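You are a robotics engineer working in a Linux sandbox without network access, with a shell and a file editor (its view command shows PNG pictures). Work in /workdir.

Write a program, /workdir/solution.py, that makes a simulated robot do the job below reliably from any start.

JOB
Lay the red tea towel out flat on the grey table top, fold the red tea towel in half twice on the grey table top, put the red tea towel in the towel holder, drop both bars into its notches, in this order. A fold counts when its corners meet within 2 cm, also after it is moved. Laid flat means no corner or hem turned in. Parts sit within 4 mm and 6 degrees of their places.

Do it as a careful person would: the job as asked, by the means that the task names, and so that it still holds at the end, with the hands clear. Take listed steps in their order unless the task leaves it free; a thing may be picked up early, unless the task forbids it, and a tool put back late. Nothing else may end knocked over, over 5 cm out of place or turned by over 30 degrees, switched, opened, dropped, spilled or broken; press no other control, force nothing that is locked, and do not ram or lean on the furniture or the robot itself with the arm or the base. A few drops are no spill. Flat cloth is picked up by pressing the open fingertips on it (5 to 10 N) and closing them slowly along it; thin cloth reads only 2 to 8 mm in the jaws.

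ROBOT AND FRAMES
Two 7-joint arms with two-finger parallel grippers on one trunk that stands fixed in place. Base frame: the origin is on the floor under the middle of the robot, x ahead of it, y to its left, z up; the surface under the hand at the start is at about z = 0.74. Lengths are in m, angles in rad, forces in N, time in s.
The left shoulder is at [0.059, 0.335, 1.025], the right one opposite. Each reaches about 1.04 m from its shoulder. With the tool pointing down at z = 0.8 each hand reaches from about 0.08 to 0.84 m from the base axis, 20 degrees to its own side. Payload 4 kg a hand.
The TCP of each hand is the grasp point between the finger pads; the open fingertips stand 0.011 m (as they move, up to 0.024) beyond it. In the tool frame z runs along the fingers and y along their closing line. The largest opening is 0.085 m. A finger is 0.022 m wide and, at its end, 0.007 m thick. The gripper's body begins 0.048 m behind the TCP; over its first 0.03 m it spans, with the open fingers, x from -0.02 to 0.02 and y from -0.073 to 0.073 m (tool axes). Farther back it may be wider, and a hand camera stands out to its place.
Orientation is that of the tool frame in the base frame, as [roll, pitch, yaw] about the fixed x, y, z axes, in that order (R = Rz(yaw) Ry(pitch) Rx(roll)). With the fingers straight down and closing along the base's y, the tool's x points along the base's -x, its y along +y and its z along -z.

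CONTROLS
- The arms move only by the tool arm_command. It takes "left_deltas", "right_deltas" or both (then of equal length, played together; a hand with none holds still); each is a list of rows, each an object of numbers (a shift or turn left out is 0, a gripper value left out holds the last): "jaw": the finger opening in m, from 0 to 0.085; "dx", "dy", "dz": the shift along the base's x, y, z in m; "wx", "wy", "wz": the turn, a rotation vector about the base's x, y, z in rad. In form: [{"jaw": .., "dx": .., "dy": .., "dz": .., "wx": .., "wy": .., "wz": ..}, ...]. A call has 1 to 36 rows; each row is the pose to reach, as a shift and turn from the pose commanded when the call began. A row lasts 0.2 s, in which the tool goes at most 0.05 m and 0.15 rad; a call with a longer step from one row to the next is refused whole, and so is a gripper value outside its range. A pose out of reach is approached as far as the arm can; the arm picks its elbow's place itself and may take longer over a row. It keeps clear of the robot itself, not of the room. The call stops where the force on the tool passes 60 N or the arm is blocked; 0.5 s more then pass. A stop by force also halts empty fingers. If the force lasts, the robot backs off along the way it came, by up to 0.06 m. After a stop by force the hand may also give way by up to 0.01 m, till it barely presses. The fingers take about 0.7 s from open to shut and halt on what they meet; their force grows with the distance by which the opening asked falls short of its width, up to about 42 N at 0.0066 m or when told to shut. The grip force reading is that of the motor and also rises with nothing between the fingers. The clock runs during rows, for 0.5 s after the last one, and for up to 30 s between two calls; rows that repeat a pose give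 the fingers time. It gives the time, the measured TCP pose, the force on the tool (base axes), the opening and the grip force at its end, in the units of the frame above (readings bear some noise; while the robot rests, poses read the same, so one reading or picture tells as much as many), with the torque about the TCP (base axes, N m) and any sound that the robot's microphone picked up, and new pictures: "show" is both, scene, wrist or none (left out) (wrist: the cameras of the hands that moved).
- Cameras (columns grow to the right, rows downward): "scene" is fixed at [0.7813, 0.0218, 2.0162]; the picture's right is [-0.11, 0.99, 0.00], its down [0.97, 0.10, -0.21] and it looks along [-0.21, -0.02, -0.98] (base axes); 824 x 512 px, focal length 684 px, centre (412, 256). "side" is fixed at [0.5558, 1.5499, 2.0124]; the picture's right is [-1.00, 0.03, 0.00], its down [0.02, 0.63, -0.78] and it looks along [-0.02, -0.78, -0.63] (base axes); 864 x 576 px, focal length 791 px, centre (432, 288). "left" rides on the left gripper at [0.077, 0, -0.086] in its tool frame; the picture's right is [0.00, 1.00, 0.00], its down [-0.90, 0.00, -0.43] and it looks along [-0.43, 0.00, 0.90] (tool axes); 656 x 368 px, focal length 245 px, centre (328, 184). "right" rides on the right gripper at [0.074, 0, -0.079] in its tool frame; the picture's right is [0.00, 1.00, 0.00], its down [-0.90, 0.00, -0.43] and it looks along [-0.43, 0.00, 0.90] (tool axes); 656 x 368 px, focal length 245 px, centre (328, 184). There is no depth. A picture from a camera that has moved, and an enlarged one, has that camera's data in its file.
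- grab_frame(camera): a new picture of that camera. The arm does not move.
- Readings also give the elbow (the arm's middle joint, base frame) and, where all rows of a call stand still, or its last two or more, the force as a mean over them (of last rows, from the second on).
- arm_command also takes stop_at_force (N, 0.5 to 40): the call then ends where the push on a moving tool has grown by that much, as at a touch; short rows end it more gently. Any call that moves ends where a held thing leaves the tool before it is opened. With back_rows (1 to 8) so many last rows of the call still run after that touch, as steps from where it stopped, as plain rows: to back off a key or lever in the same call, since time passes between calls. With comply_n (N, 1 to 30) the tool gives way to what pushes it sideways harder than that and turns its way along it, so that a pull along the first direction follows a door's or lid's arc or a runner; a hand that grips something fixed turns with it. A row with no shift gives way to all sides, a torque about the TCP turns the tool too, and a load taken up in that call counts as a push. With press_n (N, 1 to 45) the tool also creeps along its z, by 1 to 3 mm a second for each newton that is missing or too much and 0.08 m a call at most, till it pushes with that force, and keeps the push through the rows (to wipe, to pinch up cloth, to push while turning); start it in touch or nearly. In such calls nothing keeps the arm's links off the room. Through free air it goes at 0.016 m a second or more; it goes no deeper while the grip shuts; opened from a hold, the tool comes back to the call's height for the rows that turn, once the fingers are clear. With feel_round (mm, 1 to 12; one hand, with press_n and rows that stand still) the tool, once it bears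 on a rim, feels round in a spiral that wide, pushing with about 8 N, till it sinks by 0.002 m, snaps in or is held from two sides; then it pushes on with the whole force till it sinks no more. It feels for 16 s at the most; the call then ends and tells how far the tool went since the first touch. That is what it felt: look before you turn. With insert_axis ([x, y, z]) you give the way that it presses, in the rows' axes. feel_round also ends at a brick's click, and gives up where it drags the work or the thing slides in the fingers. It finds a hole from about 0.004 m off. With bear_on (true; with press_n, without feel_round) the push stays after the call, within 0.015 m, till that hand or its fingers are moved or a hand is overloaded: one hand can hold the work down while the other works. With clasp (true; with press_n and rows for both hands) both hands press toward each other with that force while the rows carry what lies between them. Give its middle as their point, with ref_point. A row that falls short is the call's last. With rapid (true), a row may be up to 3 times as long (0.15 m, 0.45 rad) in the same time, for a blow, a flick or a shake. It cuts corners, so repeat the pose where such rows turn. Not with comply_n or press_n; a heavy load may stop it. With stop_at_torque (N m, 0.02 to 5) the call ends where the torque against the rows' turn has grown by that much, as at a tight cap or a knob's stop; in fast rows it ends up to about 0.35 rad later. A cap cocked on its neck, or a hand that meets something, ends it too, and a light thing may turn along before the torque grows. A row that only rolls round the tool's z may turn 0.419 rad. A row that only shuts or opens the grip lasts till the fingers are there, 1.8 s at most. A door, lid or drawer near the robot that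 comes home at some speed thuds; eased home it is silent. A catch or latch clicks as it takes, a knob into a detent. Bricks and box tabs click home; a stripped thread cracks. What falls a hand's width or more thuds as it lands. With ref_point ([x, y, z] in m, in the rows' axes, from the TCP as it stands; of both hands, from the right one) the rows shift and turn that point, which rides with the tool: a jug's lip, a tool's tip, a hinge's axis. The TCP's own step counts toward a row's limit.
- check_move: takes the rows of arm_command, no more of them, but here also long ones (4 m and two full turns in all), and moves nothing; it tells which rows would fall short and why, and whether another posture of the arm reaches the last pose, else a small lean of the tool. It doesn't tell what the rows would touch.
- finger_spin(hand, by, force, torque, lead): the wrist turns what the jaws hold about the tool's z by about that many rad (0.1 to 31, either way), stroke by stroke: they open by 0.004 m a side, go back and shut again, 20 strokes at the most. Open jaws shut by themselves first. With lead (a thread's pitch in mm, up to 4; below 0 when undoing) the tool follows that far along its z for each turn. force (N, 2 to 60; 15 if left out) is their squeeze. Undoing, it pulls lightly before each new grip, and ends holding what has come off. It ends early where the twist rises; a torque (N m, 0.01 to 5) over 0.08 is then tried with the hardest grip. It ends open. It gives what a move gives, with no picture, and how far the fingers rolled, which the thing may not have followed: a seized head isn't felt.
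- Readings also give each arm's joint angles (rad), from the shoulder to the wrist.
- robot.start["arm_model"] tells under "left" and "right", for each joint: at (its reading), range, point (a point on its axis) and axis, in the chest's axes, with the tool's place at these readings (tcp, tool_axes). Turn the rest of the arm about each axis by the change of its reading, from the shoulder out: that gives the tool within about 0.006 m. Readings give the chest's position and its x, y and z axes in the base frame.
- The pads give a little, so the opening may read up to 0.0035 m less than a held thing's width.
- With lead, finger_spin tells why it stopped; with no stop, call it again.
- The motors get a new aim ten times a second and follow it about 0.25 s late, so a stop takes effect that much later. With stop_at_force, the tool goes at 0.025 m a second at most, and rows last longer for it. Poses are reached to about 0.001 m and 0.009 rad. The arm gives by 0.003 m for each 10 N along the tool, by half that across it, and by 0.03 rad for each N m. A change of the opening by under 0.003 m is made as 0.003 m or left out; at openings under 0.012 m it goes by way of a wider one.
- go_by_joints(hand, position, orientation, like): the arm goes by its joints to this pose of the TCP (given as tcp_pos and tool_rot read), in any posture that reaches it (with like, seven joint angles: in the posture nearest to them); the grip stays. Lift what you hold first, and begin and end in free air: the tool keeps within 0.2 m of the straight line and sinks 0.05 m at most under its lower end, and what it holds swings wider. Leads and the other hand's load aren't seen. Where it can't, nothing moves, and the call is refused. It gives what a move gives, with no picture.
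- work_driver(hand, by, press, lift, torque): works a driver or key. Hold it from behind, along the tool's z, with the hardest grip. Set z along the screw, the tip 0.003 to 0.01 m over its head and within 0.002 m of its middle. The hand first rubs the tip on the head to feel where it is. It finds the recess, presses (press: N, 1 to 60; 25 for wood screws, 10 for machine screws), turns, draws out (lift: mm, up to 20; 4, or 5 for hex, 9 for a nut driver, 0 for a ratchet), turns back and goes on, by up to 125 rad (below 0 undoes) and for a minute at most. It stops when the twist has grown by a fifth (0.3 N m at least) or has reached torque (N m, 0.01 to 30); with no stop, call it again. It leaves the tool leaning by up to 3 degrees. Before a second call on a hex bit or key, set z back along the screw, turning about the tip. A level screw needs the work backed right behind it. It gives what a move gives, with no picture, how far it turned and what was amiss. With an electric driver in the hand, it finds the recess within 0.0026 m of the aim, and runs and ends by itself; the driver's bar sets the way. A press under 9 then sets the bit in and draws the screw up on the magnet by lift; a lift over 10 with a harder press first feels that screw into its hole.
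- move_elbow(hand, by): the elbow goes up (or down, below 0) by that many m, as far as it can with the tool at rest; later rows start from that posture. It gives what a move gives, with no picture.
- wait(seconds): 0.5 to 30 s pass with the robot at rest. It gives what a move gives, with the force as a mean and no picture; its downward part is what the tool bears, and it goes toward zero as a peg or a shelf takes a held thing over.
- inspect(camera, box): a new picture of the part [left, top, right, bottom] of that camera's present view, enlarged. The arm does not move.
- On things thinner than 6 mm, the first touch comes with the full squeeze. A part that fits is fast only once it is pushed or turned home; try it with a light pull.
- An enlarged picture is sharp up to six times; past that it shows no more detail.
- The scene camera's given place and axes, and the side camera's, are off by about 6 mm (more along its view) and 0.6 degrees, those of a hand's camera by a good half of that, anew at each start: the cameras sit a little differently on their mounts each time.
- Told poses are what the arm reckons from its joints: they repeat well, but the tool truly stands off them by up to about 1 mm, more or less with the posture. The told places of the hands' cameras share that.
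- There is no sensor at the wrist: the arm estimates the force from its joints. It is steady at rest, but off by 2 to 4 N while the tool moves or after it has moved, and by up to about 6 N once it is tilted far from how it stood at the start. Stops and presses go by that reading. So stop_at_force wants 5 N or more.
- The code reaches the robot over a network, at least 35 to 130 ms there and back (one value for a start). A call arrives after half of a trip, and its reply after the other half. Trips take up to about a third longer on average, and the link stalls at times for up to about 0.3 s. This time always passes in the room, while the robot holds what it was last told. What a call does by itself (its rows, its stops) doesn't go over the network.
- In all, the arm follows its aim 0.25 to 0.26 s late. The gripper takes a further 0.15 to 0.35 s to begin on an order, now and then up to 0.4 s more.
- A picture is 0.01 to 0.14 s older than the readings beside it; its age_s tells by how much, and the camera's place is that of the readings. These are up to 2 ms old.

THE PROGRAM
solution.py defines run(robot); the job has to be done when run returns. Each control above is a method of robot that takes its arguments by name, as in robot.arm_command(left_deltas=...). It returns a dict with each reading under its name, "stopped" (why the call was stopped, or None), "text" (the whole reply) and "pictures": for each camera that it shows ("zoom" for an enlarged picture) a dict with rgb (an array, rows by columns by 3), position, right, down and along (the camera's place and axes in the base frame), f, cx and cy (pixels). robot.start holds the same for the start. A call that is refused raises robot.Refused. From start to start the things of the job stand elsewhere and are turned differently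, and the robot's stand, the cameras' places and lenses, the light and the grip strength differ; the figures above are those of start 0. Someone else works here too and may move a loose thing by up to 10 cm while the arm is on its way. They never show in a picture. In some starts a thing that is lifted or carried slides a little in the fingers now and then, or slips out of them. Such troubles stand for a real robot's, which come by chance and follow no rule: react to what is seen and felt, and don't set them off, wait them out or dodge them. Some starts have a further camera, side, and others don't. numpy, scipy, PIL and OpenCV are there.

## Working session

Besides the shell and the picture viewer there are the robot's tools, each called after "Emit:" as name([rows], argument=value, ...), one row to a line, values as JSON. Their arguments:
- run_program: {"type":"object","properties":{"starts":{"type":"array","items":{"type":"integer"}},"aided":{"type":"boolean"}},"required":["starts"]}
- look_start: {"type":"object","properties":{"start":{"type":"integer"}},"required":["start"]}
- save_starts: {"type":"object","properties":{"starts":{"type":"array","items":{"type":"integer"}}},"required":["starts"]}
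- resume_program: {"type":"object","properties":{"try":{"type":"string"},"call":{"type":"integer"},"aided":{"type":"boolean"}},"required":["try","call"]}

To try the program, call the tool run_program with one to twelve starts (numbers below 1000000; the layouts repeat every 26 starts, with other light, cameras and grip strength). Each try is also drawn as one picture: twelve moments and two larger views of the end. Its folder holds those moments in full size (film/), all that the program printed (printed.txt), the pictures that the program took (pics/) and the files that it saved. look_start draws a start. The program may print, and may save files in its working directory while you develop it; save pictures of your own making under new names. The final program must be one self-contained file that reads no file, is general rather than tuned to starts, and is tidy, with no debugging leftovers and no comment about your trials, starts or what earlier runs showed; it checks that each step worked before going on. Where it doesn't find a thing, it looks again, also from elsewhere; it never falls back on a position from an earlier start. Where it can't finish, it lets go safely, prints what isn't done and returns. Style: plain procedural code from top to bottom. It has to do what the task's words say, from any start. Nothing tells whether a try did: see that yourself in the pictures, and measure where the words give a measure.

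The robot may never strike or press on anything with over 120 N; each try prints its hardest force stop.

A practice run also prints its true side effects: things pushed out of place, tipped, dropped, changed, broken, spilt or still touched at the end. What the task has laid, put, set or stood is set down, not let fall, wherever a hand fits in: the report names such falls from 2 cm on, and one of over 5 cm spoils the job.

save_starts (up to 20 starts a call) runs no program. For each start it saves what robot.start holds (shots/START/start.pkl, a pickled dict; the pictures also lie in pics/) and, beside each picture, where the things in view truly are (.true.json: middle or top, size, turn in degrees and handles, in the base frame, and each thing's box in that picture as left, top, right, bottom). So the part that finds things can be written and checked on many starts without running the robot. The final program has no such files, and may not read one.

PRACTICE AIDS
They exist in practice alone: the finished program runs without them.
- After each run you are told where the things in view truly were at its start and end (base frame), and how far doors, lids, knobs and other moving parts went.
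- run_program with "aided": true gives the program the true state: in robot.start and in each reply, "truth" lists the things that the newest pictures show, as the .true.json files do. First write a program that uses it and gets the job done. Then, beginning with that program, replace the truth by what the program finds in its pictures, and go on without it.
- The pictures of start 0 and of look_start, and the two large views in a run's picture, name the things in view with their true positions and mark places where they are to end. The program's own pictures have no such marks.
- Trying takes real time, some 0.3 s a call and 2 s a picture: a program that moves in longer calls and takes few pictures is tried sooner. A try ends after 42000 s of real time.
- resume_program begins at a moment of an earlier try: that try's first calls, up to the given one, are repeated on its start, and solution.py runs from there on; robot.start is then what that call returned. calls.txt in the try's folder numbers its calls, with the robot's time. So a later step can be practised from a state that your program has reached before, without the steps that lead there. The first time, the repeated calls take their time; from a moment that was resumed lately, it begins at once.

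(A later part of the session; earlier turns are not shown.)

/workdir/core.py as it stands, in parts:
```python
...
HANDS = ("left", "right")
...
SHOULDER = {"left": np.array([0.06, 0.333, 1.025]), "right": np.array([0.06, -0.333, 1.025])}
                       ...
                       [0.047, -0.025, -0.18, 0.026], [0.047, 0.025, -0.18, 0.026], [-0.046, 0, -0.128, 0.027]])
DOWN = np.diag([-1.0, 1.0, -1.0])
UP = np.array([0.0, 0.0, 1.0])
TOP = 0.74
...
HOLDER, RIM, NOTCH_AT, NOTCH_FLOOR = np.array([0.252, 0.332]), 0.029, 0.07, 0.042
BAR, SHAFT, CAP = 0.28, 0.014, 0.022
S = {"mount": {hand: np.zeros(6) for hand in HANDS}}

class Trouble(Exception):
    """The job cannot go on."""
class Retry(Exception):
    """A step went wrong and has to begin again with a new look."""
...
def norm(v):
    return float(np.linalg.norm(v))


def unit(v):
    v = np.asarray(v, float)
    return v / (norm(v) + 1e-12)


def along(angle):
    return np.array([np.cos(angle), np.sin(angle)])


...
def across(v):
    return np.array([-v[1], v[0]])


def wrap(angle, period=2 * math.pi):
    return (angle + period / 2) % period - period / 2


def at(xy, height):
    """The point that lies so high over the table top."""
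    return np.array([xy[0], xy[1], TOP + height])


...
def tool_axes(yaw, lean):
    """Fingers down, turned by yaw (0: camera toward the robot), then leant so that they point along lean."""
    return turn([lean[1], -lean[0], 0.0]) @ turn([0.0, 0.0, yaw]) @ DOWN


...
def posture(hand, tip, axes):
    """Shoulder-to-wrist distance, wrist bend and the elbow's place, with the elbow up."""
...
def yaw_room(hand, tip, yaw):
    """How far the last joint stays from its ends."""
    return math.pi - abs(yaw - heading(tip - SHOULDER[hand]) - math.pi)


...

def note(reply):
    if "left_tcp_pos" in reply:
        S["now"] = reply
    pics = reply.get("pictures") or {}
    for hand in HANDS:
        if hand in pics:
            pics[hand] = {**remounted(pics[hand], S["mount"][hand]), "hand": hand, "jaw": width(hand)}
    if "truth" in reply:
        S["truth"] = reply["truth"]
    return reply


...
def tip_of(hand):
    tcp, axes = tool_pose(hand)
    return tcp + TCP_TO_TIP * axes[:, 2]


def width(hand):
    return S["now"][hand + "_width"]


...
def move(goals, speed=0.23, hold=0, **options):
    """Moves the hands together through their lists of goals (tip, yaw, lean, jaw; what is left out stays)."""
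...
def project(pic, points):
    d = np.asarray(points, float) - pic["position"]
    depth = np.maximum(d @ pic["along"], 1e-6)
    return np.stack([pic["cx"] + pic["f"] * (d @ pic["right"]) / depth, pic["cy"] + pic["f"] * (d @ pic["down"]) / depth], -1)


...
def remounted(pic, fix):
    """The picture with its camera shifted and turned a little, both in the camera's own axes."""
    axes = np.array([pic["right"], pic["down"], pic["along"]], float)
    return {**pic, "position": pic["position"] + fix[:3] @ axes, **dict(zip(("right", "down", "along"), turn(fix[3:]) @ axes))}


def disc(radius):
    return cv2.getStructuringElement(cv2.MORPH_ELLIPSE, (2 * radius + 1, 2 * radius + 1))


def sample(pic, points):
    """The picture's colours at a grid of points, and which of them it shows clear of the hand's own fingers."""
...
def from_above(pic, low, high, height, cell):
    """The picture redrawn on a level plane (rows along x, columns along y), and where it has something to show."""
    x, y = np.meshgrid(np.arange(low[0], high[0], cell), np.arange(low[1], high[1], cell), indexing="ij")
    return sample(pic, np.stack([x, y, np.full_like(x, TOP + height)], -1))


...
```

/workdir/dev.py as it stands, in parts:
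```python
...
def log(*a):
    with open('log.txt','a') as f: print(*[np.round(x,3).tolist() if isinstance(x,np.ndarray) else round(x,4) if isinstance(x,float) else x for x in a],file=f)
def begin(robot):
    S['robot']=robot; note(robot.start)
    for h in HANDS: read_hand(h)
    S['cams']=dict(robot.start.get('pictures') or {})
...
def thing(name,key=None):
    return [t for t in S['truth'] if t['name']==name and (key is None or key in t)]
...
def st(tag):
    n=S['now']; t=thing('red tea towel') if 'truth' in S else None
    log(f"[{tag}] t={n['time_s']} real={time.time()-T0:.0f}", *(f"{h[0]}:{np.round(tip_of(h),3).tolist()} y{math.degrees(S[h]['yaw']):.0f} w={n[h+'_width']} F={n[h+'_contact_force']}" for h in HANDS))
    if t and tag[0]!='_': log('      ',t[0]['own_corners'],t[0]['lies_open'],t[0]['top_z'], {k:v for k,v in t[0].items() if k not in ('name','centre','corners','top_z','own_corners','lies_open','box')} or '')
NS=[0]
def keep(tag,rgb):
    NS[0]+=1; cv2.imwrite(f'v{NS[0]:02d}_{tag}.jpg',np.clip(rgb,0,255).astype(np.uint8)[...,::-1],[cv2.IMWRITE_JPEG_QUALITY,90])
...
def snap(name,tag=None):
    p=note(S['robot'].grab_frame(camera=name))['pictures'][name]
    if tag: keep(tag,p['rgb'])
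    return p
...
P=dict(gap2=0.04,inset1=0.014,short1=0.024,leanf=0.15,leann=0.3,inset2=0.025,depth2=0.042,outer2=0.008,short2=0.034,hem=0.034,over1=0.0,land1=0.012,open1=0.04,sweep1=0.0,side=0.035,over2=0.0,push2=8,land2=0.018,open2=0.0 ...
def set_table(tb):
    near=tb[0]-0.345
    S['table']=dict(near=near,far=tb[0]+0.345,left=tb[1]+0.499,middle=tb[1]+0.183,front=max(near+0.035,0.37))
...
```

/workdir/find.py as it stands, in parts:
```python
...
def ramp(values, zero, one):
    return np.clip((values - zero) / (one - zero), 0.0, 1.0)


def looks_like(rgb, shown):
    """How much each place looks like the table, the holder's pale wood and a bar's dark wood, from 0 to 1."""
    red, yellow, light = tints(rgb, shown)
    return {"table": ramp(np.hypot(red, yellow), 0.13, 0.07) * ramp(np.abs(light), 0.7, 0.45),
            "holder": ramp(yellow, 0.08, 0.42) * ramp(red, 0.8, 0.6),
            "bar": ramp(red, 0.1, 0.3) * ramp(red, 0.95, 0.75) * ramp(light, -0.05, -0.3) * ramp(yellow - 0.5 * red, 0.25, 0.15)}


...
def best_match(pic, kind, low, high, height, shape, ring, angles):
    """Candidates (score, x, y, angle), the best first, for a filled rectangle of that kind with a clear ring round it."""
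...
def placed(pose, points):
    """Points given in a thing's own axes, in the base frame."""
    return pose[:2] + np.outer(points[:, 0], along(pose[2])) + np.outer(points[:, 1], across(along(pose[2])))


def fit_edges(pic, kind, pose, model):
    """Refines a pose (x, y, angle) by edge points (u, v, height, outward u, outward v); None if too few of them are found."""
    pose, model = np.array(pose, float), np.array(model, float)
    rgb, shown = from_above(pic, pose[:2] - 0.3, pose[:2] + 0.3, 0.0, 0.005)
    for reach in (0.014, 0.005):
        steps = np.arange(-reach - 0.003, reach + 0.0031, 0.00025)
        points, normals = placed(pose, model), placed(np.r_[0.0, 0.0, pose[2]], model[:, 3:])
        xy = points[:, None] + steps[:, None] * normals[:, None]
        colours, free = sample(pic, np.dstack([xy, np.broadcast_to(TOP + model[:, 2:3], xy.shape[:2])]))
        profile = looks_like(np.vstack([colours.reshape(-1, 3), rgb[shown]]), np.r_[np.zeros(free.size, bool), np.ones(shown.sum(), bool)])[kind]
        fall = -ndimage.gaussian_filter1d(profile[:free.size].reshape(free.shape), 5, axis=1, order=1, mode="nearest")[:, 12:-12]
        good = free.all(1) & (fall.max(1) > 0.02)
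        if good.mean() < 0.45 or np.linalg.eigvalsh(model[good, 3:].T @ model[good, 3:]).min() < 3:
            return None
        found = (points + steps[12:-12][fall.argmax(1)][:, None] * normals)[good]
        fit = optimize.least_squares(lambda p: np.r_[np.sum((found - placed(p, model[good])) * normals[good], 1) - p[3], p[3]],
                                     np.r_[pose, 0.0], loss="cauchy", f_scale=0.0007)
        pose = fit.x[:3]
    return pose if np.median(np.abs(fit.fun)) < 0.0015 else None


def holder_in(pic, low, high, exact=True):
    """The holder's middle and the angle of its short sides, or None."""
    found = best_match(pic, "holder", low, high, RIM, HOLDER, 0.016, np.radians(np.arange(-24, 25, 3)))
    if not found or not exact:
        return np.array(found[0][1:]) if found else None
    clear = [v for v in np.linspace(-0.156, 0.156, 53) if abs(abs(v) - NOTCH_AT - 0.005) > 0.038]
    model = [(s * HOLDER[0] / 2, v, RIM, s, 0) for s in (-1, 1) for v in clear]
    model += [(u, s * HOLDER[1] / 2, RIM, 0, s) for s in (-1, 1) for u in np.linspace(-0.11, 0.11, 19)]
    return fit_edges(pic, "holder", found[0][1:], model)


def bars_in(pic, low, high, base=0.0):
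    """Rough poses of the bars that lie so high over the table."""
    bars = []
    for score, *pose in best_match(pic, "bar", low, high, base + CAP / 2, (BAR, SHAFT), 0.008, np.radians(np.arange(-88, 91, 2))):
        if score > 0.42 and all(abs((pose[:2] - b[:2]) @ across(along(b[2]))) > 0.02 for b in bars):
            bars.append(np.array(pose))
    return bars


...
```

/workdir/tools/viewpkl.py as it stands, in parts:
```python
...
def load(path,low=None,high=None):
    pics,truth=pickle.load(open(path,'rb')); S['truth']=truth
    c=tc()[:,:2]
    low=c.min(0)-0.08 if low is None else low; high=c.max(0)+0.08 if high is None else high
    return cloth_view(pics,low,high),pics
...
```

View /tmp/m.jpg

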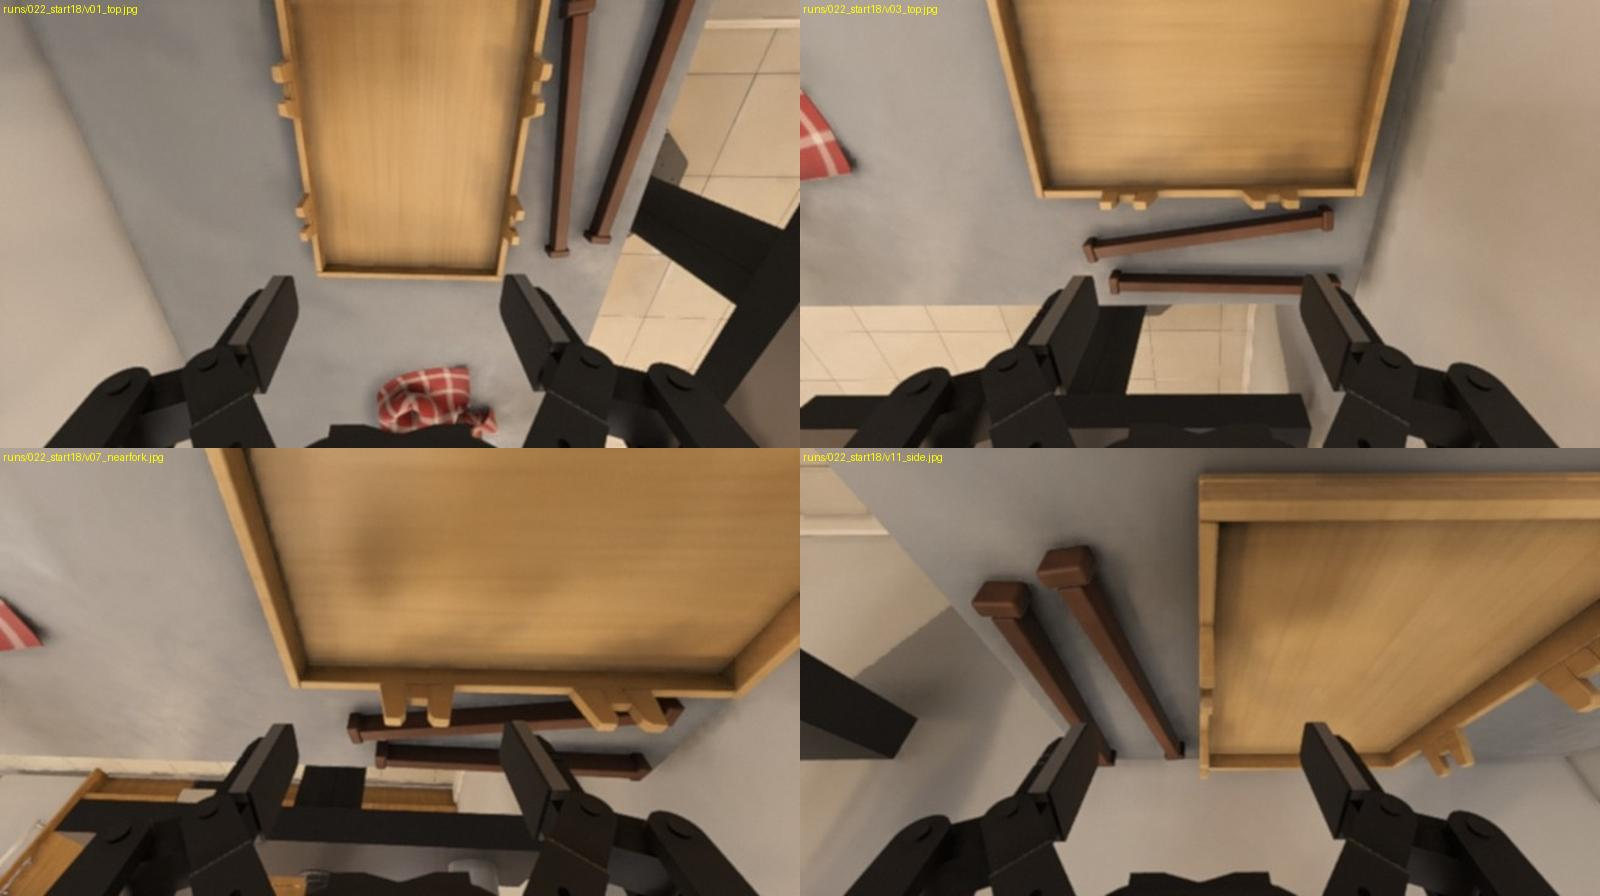

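```bash
cd /workdir; python3 - <<'E'
s=open('core.py').read()
s=s.replace('''DOWN = np.diag''','''CAMERA = np.array([0.076, 0.0, -0.107])
DOWN = np.diag''')
s=s.replace('''def note(reply):
    if "left_tcp_pos" in reply:
        S["now"] = reply
    pics = reply.get("pictures") or {}
    for hand in HANDS:
        if hand in pics:
            pics[hand] = {**remounted(pics[hand], S["mount"][hand]), "hand": hand, "jaw": width(hand)}
''','''def note(reply, zoomed=None):
    """Keeps the newest readings, and corrects the hand cameras' pictures by what is known of their mounts."""
    if "left_tcp_pos" in reply:
        S["now"] = reply
    pics = reply.get("pictures") or {}
    for name, hand in (("left", "left"), ("right", "right"), ("zoom", zoomed)):
        if name in pics and hand in HANDS:
            pics[name] = {**remounted(pics[name], S["mount"][hand]), "jaw": width(hand)}
''')
s=s.replace('''def disc(radius):''','''def grab(camera):
    return note(S["robot"].grab_frame(camera=camera))["pictures"][camera]


def enlarged(hand, pic, points):
    """A new, enlarged picture of the part of pic that holds the points."""
    px, size = project(pic, points), pic["rgb"].shape[1::-1]
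    box = np.r_[np.clip(px.min(0), 0, np.subtract(size, 60)), np.clip(px.max(0), 60, size)]
    return note(S["robot"].inspect(camera=hand, box=[int(v) for v in box]), hand)["pictures"]["zoom"]


def over(hand, xy, yaw, height, ahead=0.17):
    """The goal at which the hand's camera is so high over the table and sees xy a little ahead, leaning round it for reach."""
    outward = unit(xy - SHOULDER[hand][:2])
    for angle in sorted(np.arange(-0.5, 0.9, 0.02), key=abs):
        axes = tool_axes(yaw, angle * outward)
        ray = axes @ [-ahead, 0.0, 1.0]
        tip = at(xy, 0.0) + ray * height / ray[2] - axes @ CAMERA
        span, bend, _ = posture(hand, tip, axes)
        if 0.28 <= span <= 0.708 and bend <= 1.88:
            return {"tip": tip, "yaw": yaw, "lean": angle * outward}
    raise Retry("a place to be looked at is out of reach")


def look(goals):
    """Moves the hands to their goals and gives their cameras' pictures."""
    reply = move(goals, hold=1, show="wrist")
    return {h: reply["pictures"][h] if h in reply["pictures"] else grab(h) for h in goals}


def disc(radius):''')
open('core.py','w').write(s)

s=open('find.py').read()
a=s.index('def fit_edges')
s=s[:a]+'''def fit_edges(pic, kind, pose, model):
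    """Refines a pose (x, y, angle, height of the foot) by edge points (u, v, top, bottom, outward u, outward v); None if they don't fit."""
    pose, model, eye = np.array(pose, float), np.array(model, float), np.array(pic["position"])
    rgb, shown = from_above(pic, pose[:2] - 0.3, pose[:2] + 0.3, 0.0, 0.004)
    for reach in (0.013, 0.005, 0.003):
        steps = np.arange(-reach - 0.003, reach + 0.0031, 0.00025)
        points, normals = placed(pose, model), placed(np.r_[0.0, 0.0, pose[2]], model[:, 4:])
        z = TOP + np.where(np.sum((eye[:2] - points) * normals, 1) < 0, model[:, 2], model[:, 3])
        xy = points[:, None] + steps[:, None] * normals[:, None]
        colours, free = sample(pic, np.dstack([xy, np.broadcast_to(z[:, None] + pose[3], xy.shape[:2])]))
        like = looks_like(np.vstack([colours.reshape(-1, 3), rgb[shown]]), np.r_[np.zeros(free.size, bool), np.ones(shown.sum(), bool)])
        like = like[kind][:free.size].reshape(free.shape)
        slope = np.abs(ndimage.gaussian_filter1d(colours[..., 0] - colours[..., 2], 3, axis=1, order=1, mode="nearest"))
        edge = (slope / (np.median(slope.max(1)) + 1e-6))[:, 12:-12] * ramp(like[:, :-24] - like[:, 24:], 0.1, 0.4)
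        good = free.all(1) & (edge.max(1) > 0.35)
        if min(np.sum(good & (model[:, 4:] @ side > 0.5)) for side in ((1, 0), (-1, 0), (0, 1), (0, -1))) < 3:
            return None
        rays = ((points + steps[12:-12][edge.argmax(1)][:, None] * normals - eye[:2]) / (eye[2] - z - pose[3])[:, None])[good]

        def misfit(p):
            return np.sum((eye[:2] + rays * (eye[2] - z[good] - p[3])[:, None] - placed(p, model[good])) * normals[good], 1)

        fit = optimize.least_squares(misfit, pose, loss="soft_l1" if reach > 0.01 else "cauchy", f_scale=0.0006)
        pose = fit.x
    S["fit"] = (kind, int(good.sum()), len(good), round(float(np.median(np.abs(fit.fun))), 5))
    return pose if np.median(np.abs(fit.fun)) < 0.0012 and good.mean() > 0.35 else None


def rough_holder(pic, low, high):
    """The holder's pose (x, y, angle of its short sides, 0), or None."""
    found = best_match(pic, "holder", low, high, RIM, HOLDER, 0.016, np.radians(np.arange(-45, 46, 3)))
    return np.r_[found[0][1:], 0.0] if found else None


def exact_holder(pic, pose):
    clear = [v for v in np.linspace(-0.156, 0.156, 53) if abs(abs(v) - NOTCH_AT - 0.003) > 0.032]
    model = [(s * HOLDER[0] / 2, v, RIM, 0.0, s, 0) for s in (-1, 1) for v in clear]
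    model += [(u, s * HOLDER[1] / 2, RIM, 0.0, 0, s) for s in (-1, 1) for u in np.linspace(-0.11, 0.11, 25)]
    return fit_edges(pic, "holder", pose, model)


def rough_bars(pic, low, high):
    """The poses (x, y, angle, height of the foot) of the bars that the picture shows, the plainest first."""
    found, bars = [], []
    for foot in (0.0, 0.02, NOTCH_FLOOR - 0.004, 0.055):
        matches = best_match(pic, "bar", low, high, foot + CAP / 2, (BAR, SHAFT), 0.008, np.radians(np.arange(-88, 91, 2)))
        found += [(*match, foot) for match in matches]
    for score, *pose in sorted(found, reverse=True):
        if score > 0.42 and all(abs((pose[:2] - b[:2]) @ across(along(b[2]))) > 0.025 or abs(wrap(pose[2] - b[2], math.pi)) > 0.4 for b in bars):
            bars.append(np.array(pose))
    return bars[:2]


def exact_bar(pic, pose):
    model = [(u, s * SHAFT / 2, (CAP + SHAFT) / 2, (CAP - SHAFT) / 2, 0, s) for s in (-1, 1) for u in np.linspace(-0.105, 0.105, 12)]
    model += [(s * BAR / 2, v, CAP - 0.001, 0.001, s, 0) for s in (-1, 1) for v in np.linspace(-0.007, 0.007, 10)]
    return fit_edges(pic, "bar", pose, model)
'''
open('find.py','w').write(s)
E
cat > bars.py <<'E'
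# ---------------------------------------------------------------- the bars

def box_corners(pose, size, height):
    """The corners of a level rectangle round a pose."""
    return [at(p, height) for p in placed(pose, np.array([[-1, -1], [-1, 1], [1, 1], [1, -1]]) * size / 2)]


def see_holder():
    """Measures the holder from above with the right hand's camera; gives its pose and the enlarged picture."""
    for tries in range(5):
        guess = S["holder"]
        pic = look({"right": over("right", guess[:2], math.pi, 0.42 + 0.02 * tries)})["right"]
        pose = rough_holder(pic, guess[:2] - 0.35, guess[:2] + 0.35)
        if pose is not None and norm(pose[:2] - guess[:2]) < 0.025:
            pic = enlarged("right", pic, box_corners(pose, HOLDER + 0.09, RIM))
            exact = exact_holder(pic, pose)
            keep("holder", pic["rgb"]); dump("holder", pic); log("holder", pose, exact is not None and exact.round(4).tolist(), S.get("fit"), truth_of("towel holder"))
            if exact is not None:
                S["holder"] = np.r_[exact[:3], 0.0]
                return S["holder"], pic
        elif pose is None:
            pose = rough_holder(grab("scene"), *EVERYWHERE)
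        S["holder"] = guess if pose is None else pose
    raise Trouble("the holder is not found")


def notch_line(holder, side):
    """The pose of a bar that sits in the holder's left (side 1) or right (side -1) pair of notches."""
    return np.r_[holder[:2] + side * NOTCH_AT * across(along(holder[2])), holder[2], NOTCH_FLOOR - (CAP - SHAFT) / 2]


def is_seated(pic, line):
    bar = exact_bar(pic, line)
    log("seated?", None if bar is None else (bar - line).round(4).tolist(), S.get("fit"))
    return bar is not None and norm(bar[:2] - line[:2]) < 0.004 and abs(bar[2] - line[2]) < 0.025 and abs(bar[3] - line[3]) < 0.012


def loose_bars(holder, taken):
    """Yields rough poses of bars that are not in their notches, looking in one place after the other."""
    for offset in ((-0.2, 0.0), (0.0, 0.0), None, (-0.1, 0.25), (0.2, 0.0)):
        if offset is None:
            bars = rough_bars(grab("scene"), *EVERYWHERE)
        else:
            xy = holder[:2] + offset
            bars = rough_bars(look({"right": {**over("right", xy, math.pi, 0.4), "jaw": 0.05}})["right"], xy - 0.35, xy + 0.35)
        log("bars at", offset, [b.round(3).tolist() for b in bars])
        for bar in sorted(bars, key=lambda b: (b[3] < 0.01, b[0])):
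            if all(norm(bar[:2] - line[:2]) > 0.03 or abs(wrap(bar[2] - line[2], math.pi)) > 0.15 for line in taken):
                yield bar


def see_bar(guess):
    """Measures a bar from close above; None if it is not there."""
    for _ in range(3):
        yaw = math.pi + wrap(guess[2] + math.pi / 2, math.pi)
        pic = look({"right": {**over("right", guess[:2], yaw, guess[3] + 0.24, 0.1), "jaw": 0.05}})["right"]
        bars = rough_bars(pic, guess[:2] - 0.28, guess[:2] + 0.28)
        bar = min(bars, key=lambda b: norm(b[:2] - guess[:2]) + 2 * abs((b[:2] - guess[:2]) @ across(along(guess[2]))), default=None)
        if bar is None:
            return None
        if norm(bar[:2] - guess[:2]) < 0.025:
            pic = enlarged("right", pic, box_corners(bar, np.array([BAR + 0.07, 0.12]), bar[3]))
            exact = exact_bar(pic, bar)
            keep("bar", pic["rgb"]); dump("bar", pic); log("bar", bar, exact is not None and exact.round(4).tolist(), S.get("fit"), truth_of("dark wooden bar"))
            if exact is not None:
                return np.r_[exact[:3], exact[3] if exact[3] > 0.006 else 0.0]
        guess = bar
    return None


def bar_grip(pose, yaw, offset, pitch, lift=0.0):
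    """The hand's goal on a bar's shaft, so far from its middle and leaning along it by pitch."""
    tip = at(pose[:2] + offset * along(yaw), pose[3] + CAP / 2 + lift) + (0.008 - 0.008 * abs(pitch)) * tool_axes(yaw, pitch * along(yaw))[:, 2]
    return {"tip": tip, "yaw": yaw, "lean": pitch * along(yaw)}


def plan_grip(bar, line, holder):
    """Yaws at the bar and at its notches, offset and pitch with which the arm reaches both and the fingers clear the prongs."""
    prongs = placed(holder, np.array([(u * HOLDER[0] / 2, v * NOTCH_AT + w) for u in (-1, 1) for v in (-1, 1) for w in (-0.02, 0.0, 0.02)]))
    plans = []
    for yaws in ((wrap(bar[2], math.pi) + i * math.pi, line[2] + j * math.pi) for i in range(3) for j in range(3)):
        for offset in np.linspace(-0.06, 0.06, 13):
            near = np.abs((prongs - bar[:2] - offset * along(yaws[0])) @ np.array([along(yaws[0]), across(along(yaws[0]))]).T)
            touches = np.any((near[:, 0] < 0.026) & (near[:, 1] < 0.054))
            for pitch in np.linspace(-0.5, 0.5, 11):
                plans.append((abs(offset) * 8 + abs(pitch) + touches + 0.05 * abs(yaws[0] - yaws[1]) + 0.1 * abs(yaws[1] - math.pi), *yaws, offset, pitch))
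    for _, first, second, offset, pitch in sorted(plans):
        goals = [bar_grip(pose, yaw, offset, pitch, lift) for pose, yaw in ((bar, first), (line, second)) for lift in (0.0, 0.08)]
        spans = [posture("right", g["tip"], tool_axes(g["yaw"], g["lean"]))[:2] for g in goals]
        if all(0.277 < s < 0.71 and b < 1.88 for s, b in spans) and all(yaw_room("right", g["tip"], g["yaw"]) > 0.3 for g in goals):
            return first, second, offset, pitch
    raise Retry("a bar is out of reach")


def lower(goal):
    """Lowers the right hand gently to its goal; gives by how much something keeps it higher."""
    move({"right": goal}, speed=0.02, stop_at_force=6)
    return tip_of("right")[2] - goal["tip"][2]


def check_bar_held():
    if not SHAFT - 0.005 < width("right") < SHAFT + 0.002:
        raise Retry("the bar is not in the hand")


def rise(height):
    move({"right": {"tip": at(S["right"]["tip"], max(height, S["right"]["tip"][2] - TOP))}})


def set_bar(bar, side):
    """Takes a bar and lowers it into a pair of notches; one that will not go in is laid back where it was."""
    first, second, offset, pitch = plan_grip(bar, notch_line(S["holder"], side), S["holder"])
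    log("plan", first, second, offset, pitch)
    move({"right": [{**bar_grip(bar, first, offset, pitch, 0.09), "jaw": 0.026}, bar_grip(bar, first, offset, pitch, 0.025)]})
    if lower(bar_grip(bar, first, offset, pitch)) > 0.005:
        raise Retry("the fingers met something beside the bar")
    move({"right": [{"jaw": 0.0}, {}, {}, {}]}); st("_gripped")
    check_bar_held()
    move({"right": bar_grip(bar, first, offset, pitch, 0.1)}, speed=0.12)
    check_bar_held(); st("_lifted")
    move({"right": {"tip": at(S["right"]["tip"][:2] + [0.08, 0.08], 0.2)}})
    line = notch_line(see_holder()[0], side)
    second += wrap(line[2] - second, math.pi)
    check_bar_held()
    move({"right": [bar_grip(line, second, offset, pitch, 0.08), bar_grip(line, second, offset, pitch, 0.03)]}, speed=0.15)
    check_bar_held()
    if P["snaps"]: snap("right", "above"); log(truth_of("dark wooden bar"))
    for shift in (0.0, 0.003, -0.003, 0.006, -0.006, 0.01, -0.01):
        goal = bar_grip(line, second, offset + shift, pitch)
        move({"right": {"tip": np.r_[goal["tip"][:2], S["right"]["tip"][2]]}})
        high = lower(goal); st("_lowered"); log("shift", shift, "high", high)
        if high < 0.005:
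            return
        move({"right": {"tip": S["right"]["tip"] + 0.006 * UP}})
    rise(0.14)
    move({"right": [bar_grip(bar, first, offset, pitch, 0.13), bar_grip(bar, first, offset, pitch, 0.04)]}, speed=0.15)
    lower(bar_grip(bar, first, offset, pitch))


def drop_bars():
    """Goes on until the pictures show a bar in each pair of notches."""
    for _ in range(9):
        try:
            holder, pic = see_holder()
            empty = [side for side in (-1, 1) if not is_seated(pic, notch_line(holder, side))]
            if not empty:
                return
            taken = [notch_line(holder, side) for side in (-1, 1) if side not in empty]
            bar = next((b for b in map(see_bar, loose_bars(holder, taken)) if b is not None), None)
            if bar is None:
                raise Retry("no loose bar is seen")
            set_bar(bar, min(empty, key=lambda s: norm(notch_line(holder, s)[:2] - bar[:2]) if bar[3] else s))
        except Retry as why:
            log("again:", why)
            if S["right"]["jaw"] == 0.0 and width("right") > 0.005:
                lower({"tip": at(S["right"]["tip"], 0.003)})
        move({"right": [{"jaw": 0.026}, {}, {}, {}]})
        rise(0.14)
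    raise Trouble("the bars are not both in their notches")
E
python3 - <<'E'
s=open('/workdir/core.py').read()
s=s.replace('S = {"mount"','EVERYWHERE = (np.array([0.15, -1.1]), np.array([1.15, 0.7]))\nS = {"mount"')
open('/workdir/core.py','w').write(s)
s=open('/workdir/dev.py').read()
s+='''def truth_of(name):
    return [(t['centre'],t['yaw'],t.get('tilt')) for t in thing(name,'centre')] if 'truth' in S else ''
def dump(tag,pic):
    pickle.dump((pic,S.get('truth')),open(f'v{NS[0]:02d}_{tag}.pkl','wb'))
'''
open('/workdir/dev.py','w').write(s)
E
python3 - <<'E'
import pickle
out=pickle.load(open('/workdir/runs/022_start18/shots.pkl','rb'))
for tag,p,z,*_ in out[:2]: print(p['rgb'].shape,z['rgb'].shape,{k:v for k,v in z.items() if k!='rgb'},{k:v for k,v in p.items() if k!='rgb'})
E
```

```text
(368, 656, 3) (368, 656, 3) {'position': array([ 0.7124, -0.3513,  1.0985]), 'right': array([-0.9985, -0.0012, -0.0554]), 'down': array([-0.0252,  0.8999,  0.4352]), 'along': array([ 0.0493,  0.4359, -0.8986]), 'f': 490.4, 'cx': 328.0, 'cy': 288.0, 'age_s': 0.109, 'wrist': False} {'position': array([ 0.7123, -0.3512,  1.0984]), 'right': array([-9.985e-01, -3.000e-04, -5.490e-02]), 'down': array([-0.0242,  0.8999,  0.4353]), 'along': array([ 0.0493,  0.436 , -0.8986]), 'f': 245.2, 'cx': 328.0, 'cy': 184.0, 'age_s': 0.119, 'wrist': True}
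(368, 656, 3) (368, 656, 3) {'position': array([ 0.6952, -0.275 ,  1.049 ]), 'right': array([-0.0022, -1.    , -0.004 ]), 'down': array([-9.036e-01,  2.000e-04,  4.286e-01]), 'along': array([-0.4286,  0.0046, -0.9035]), 'f': 490.4, 'cx': 328.0, 'cy': 288.0, 'age_s': 0.126, 'wrist': False} {'position': array([ 0.6955, -0.2751,  1.049 ]), 'right': array([-0.0018, -1.    , -0.0037]), 'down': array([-0.9034,  0.    ,  0.4289]), 'along': array([-0.4289,  0.0041, -0.9034]), 'f': 245.2, 'cx': 328.0, 'cy': 184.0, 'age_s': 0.113, 'wrist': True}
```

```bash
cd /workdir; cat > solution.py <<'E'
for f in ('core','find','cloth','fold','bars','dev'): exec(open(f'/workdir/{f}.py').read())
def run(robot):
    begin(robot); tb=thing('grey table top')[0]['top'][:2]; set_table(tb); P['snaps']=1
    S['holder']=rough_holder(robot.start['pictures']['scene'],*EVERYWHERE)
    move({'left':{'tip':at([0.45,S['table']['middle']+0.25],0.3)}})
    h,pic=see_holder(); e=exact_holder(pic,h)
    d=np.r_[np.array(thing('towel holder','centre')[0]['centre'][:2])-e[:2],-e[3]]
    S['mount']['right'][:3]=np.array([pic['right'],pic['down'],pic['along']])@d; log('mount',S['mount']['right'])
    try: drop_bars()
    except Trouble as why: log('TROUBLE',why)
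    st('_end'); log(truth_of('towel holder'),truth_of('dark wooden bar'))
E
```

```text
(no output)
```

Emit:
run_program(starts=[0,1,6,9,13,17], aided=true)

```text
start 0: the program ran to its end; ended at 499 s after 349 calls; force stops 0; side effects: none; picture: runs/023_start0/film.png
truly, at the start (base frame, m): red tea towel middle [0.424, 0.136, 0.764], its own corners [[0.403, 0.217, 0.745], [0.323, 0.13, 0.741], [0.355, 0.019, 0.758], [0.584, 0.217, 0.746]], 20% lying open; grey table top top [0.578, 0.026, 0.74], turned -90.0 degrees; towel holder top [0.518, -0.274, 0.748], turned -90.0 degrees; dark wooden bar middle [0.284, -0.263, 0.751], turned -5.0 degrees; dark wooden bar middle [0.341, -0.274, 0.751], turned -180.0 degrees; towel holder middle [0.518, -0.274, 0.77], turned -90.0 degrees
truly, at the end (base frame, m): red tea towel middle [0.424, 0.136, 0.764], its own corners [[0.403, 0.217, 0.745], [0.323, 0.13, 0.741], [0.355, 0.019, 0.758], [0.584, 0.217, 0.746]], 20% lying open; grey table top top [0.578, 0.026, 0.74], turned -90.0 degrees; towel holder top [0.518, -0.274, 0.748], turned -90.0 degrees; dark wooden bar middle [0.518, -0.344, 0.793], turned -90.0 degrees; dark wooden bar middle [0.342, -0.272, 0.751], turned 178.0 degrees; towel holder middle [0.518, -0.274, 0.77], turned -90.0 degrees; tap handle middle [0.428, 0.774, 0.892], turned -90.0 degrees; scrap dish middle [0.343, 0.634, 0.751], turned -90.0 degrees; ribbed cover nut middle [0.468, 0.774, 0.852], turned -90.0 degrees

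start 1: the program ran to its end; ended at 589 s after 375 calls; force stops 0; side effects: none; picture: runs/023_start1/film.png
truly, at the start (base frame, m): red tea towel middle [0.559, -0.349, 0.765], its own corners [[0.542, -0.246, 0.746], [0.435, -0.323, 0.741], [0.511, -0.495, 0.741], [0.708, -0.268, 0.741]], 22% lying open; grey table top top [0.678, -0.424, 0.74], turned -90.0 degrees; towel holder top [0.618, -0.724, 0.748], turned -90.0 degrees; dark wooden bar middle [0.386, -0.74, 0.751], turned -4.0 degrees; dark wooden bar middle [0.456, -0.742, 0.751], turned -179.0 degrees; scrap dish middle [0.443, 0.184, 0.751], turned -90.0 degrees; tap handle middle [0.528, 0.324, 0.892], turned -90.0 degrees; ribbed cover nut middle [0.568, 0.324, 0.852], turned -90.0 degrees
truly, at the end (base frame, m): red tea towel middle [0.559, -0.349, 0.765], its own corners [[0.542, -0.246, 0.746], [0.435, -0.323, 0.741], [0.511, -0.495, 0.741], [0.708, -0.268, 0.741]], 22% lying open; grey table top top [0.678, -0.424, 0.74], turned -90.0 degrees; towel holder top [0.627, -0.724, 0.748], turned -89.0 degrees; dark wooden bar middle [0.626, -0.793, 0.793], turned -89.0 degrees; dark wooden bar middle [0.46, -0.741, 0.751], turned -178.0 degrees; towel holder middle [0.627, -0.724, 0.77], turned -89.0 degrees; scrap dish middle [0.443, 0.184, 0.751], turned -90.0 degrees; tap handle middle [0.528, 0.324, 0.892], turned -90.0 degrees; ribbed cover nut middle [0.568, 0.324, 0.852], turned -90.0 degrees

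start 6: the program ran to its end; ended at 478 s after 326 calls; force stops 0; side effects: none; picture: runs/023_start6/film.png
truly, at the start (base frame, m): red tea towel middle [0.636, 0.251, 0.766], its own corners [[0.661, 0.335, 0.741], [0.558, 0.281, 0.747], [0.553, 0.113, 0.741], [0.783, 0.217, 0.741]], 21% lying open; grey table top top [0.778, 0.026, 0.74], turned -90.0 degrees; towel holder top [0.718, -0.274, 0.748], turned -90.0 degrees; dark wooden bar middle [0.495, -0.264, 0.751], turned -179.0 degrees; dark wooden bar middle [0.554, -0.252, 0.751], turned -178.0 degrees; towel holder middle [0.718, -0.274, 0.77], turned -90.0 degrees
truly, at the end (base frame, m): red tea towel middle [0.636, 0.251, 0.766], its own corners [[0.661, 0.335, 0.741], [0.558, 0.281, 0.747], [0.553, 0.113, 0.741], [0.783, 0.217, 0.741]], 21% lying open; grey table top top [0.778, 0.026, 0.74], turned -90.0 degrees; towel holder top [0.718, -0.274, 0.748], turned -90.0 degrees; dark wooden bar middle [0.718, -0.344, 0.793], turned -90.0 degrees; dark wooden bar middle [0.477, -0.242, 0.751], turned 179.0 degrees; towel holder middle [0.718, -0.274, 0.77], turned -90.0 degrees; scrap dish middle [0.543, 0.634, 0.751], turned -90.0 degrees

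start 9: the program ran to its end; ended at 489 s after 329 calls; force stops 0; side effects: none; picture: runs/023_start9/film.png
truly, at the start (base frame, m): red tea towel middle [0.598, -0.181, 0.764], its own corners [[0.535, -0.102, 0.742], [0.479, -0.191, 0.741], [0.603, -0.205, 0.793], [0.741, -0.143, 0.741]], 18% lying open; grey table top top [0.728, -0.324, 0.74], turned -90.0 degrees; towel holder top [0.668, -0.624, 0.748], turned -90.0 degrees; dark wooden bar middle [0.426, -0.622, 0.751], turned -179.0 degrees; dark wooden bar middle [0.494, -0.623, 0.751], turned -176.0 degrees; towel holder middle [0.668, -0.624, 0.77], turned -90.0 degrees
truly, at the end (base frame, m): red tea towel middle [0.598, -0.181, 0.764], its own corners [[0.535, -0.102, 0.742], [0.479, -0.191, 0.741], [0.603, -0.205, 0.793], [0.741, -0.143, 0.741]], 18% lying open; grey table top top [0.728, -0.324, 0.74], turned -90.0 degrees; towel holder top [0.675, -0.628, 0.748], turned -89.0 degrees; dark wooden bar middle [0.388, -0.62, 0.753], turned 1.0 degrees; dark wooden bar middle [0.666, -0.56, 0.811], turned 93.0 degrees; towel holder middle [0.675, -0.628, 0.77], turned -89.0 degrees; scrap dish middle [0.493, 0.284, 0.751], turned -90.0 degrees; tap handle middle [0.579, 0.424, 0.892], turned -90.0 degrees; ribbed cover nut middle [0.618, 0.424, 0.852], turned -90.0 degrees

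start 13: the program ran to its end; ended at 350 s after 225 calls; force stops 0; side effects: none; picture: runs/023_start13/film.png
truly, at the start (base frame, m): red tea towel middle [0.476, 0.128, 0.765], its own corners [[0.43, 0.209, 0.746], [0.386, 0.098, 0.741], [0.46, 0.003, 0.782], [0.596, 0.232, 0.741]], 19% lying open; grey table top top [0.628, -0.024, 0.74], turned -90.0 degrees; towel holder top [0.568, -0.324, 0.748], turned -90.0 degrees; dark wooden bar middle [0.334, -0.237, 0.751], turned 6.0 degrees; dark wooden bar middle [0.403, -0.319, 0.751], turned -180.0 degrees; towel holder middle [0.568, -0.324, 0.77], turned -90.0 degrees
truly, at the end (base frame, m): red tea towel middle [0.476, 0.128, 0.765], its own corners [[0.43, 0.209, 0.746], [0.386, 0.098, 0.741], [0.46, 0.003, 0.782], [0.596, 0.232, 0.741]], 19% lying open; grey table top top [0.628, -0.024, 0.74], turned -90.0 degrees; towel holder top [0.579, -0.325, 0.748], turned -88.0 degrees; dark wooden bar middle [0.303, -0.241, 0.753], turned -177.0 degrees; dark wooden bar middle [0.574, -0.395, 0.802], turned 92.0 degrees; towel holder middle [0.579, -0.325, 0.77], turned -88.0 degrees; tap handle middle [0.478, 0.724, 0.892], turned -90.0 degrees; scrap dish middle [0.393, 0.584, 0.751], turned -90.0 degrees; ribbed cover nut middle [0.518, 0.724, 0.852], turned -90.0 degrees

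start 17: the program ran to its end; ended at 473 s after 330 calls; force stops 0; side effects: none; picture: runs/023_start17/film.png
truly, at the start (base frame, m): red tea towel middle [0.435, -0.152, 0.767], its own corners [[0.461, -0.068, 0.741], [0.341, -0.132, 0.742], [0.411, -0.191, 0.796], [0.617, -0.113, 0.742]], 20% lying open; grey table top top [0.578, -0.274, 0.74], turned -90.0 degrees; towel holder top [0.518, -0.574, 0.748], turned -90.0 degrees; dark wooden bar middle [0.266, -0.495, 0.751], turned -179.0 degrees; dark wooden bar middle [0.32, -0.611, 0.751], turned 176.0 degrees; towel holder middle [0.518, -0.574, 0.77], turned -90.0 degrees
truly, at the end (base frame, m): red tea towel middle [0.435, -0.152, 0.767], its own corners [[0.461, -0.068, 0.741], [0.341, -0.132, 0.742], [0.411, -0.191, 0.796], [0.617, -0.113, 0.742]], 20% lying open; grey table top top [0.578, -0.274, 0.74], turned -90.0 degrees; towel holder top [0.528, -0.574, 0.748], turned -89.0 degrees; dark wooden bar middle [0.519, -0.645, 0.802], turned -90.0 degrees; dark wooden bar middle [0.318, -0.613, 0.751], turned 175.0 degrees; towel holder middle [0.528, -0.574, 0.77], turned -89.0 degrees; tap handle middle [0.428, 0.474, 0.892], turned -90.0 degrees; scrap dish middle [0.343, 0.334, 0.751], turned -90.0 degrees; ribbed cover nut middle [0.468, 0.474, 0.852], turned -90.0 degrees
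```

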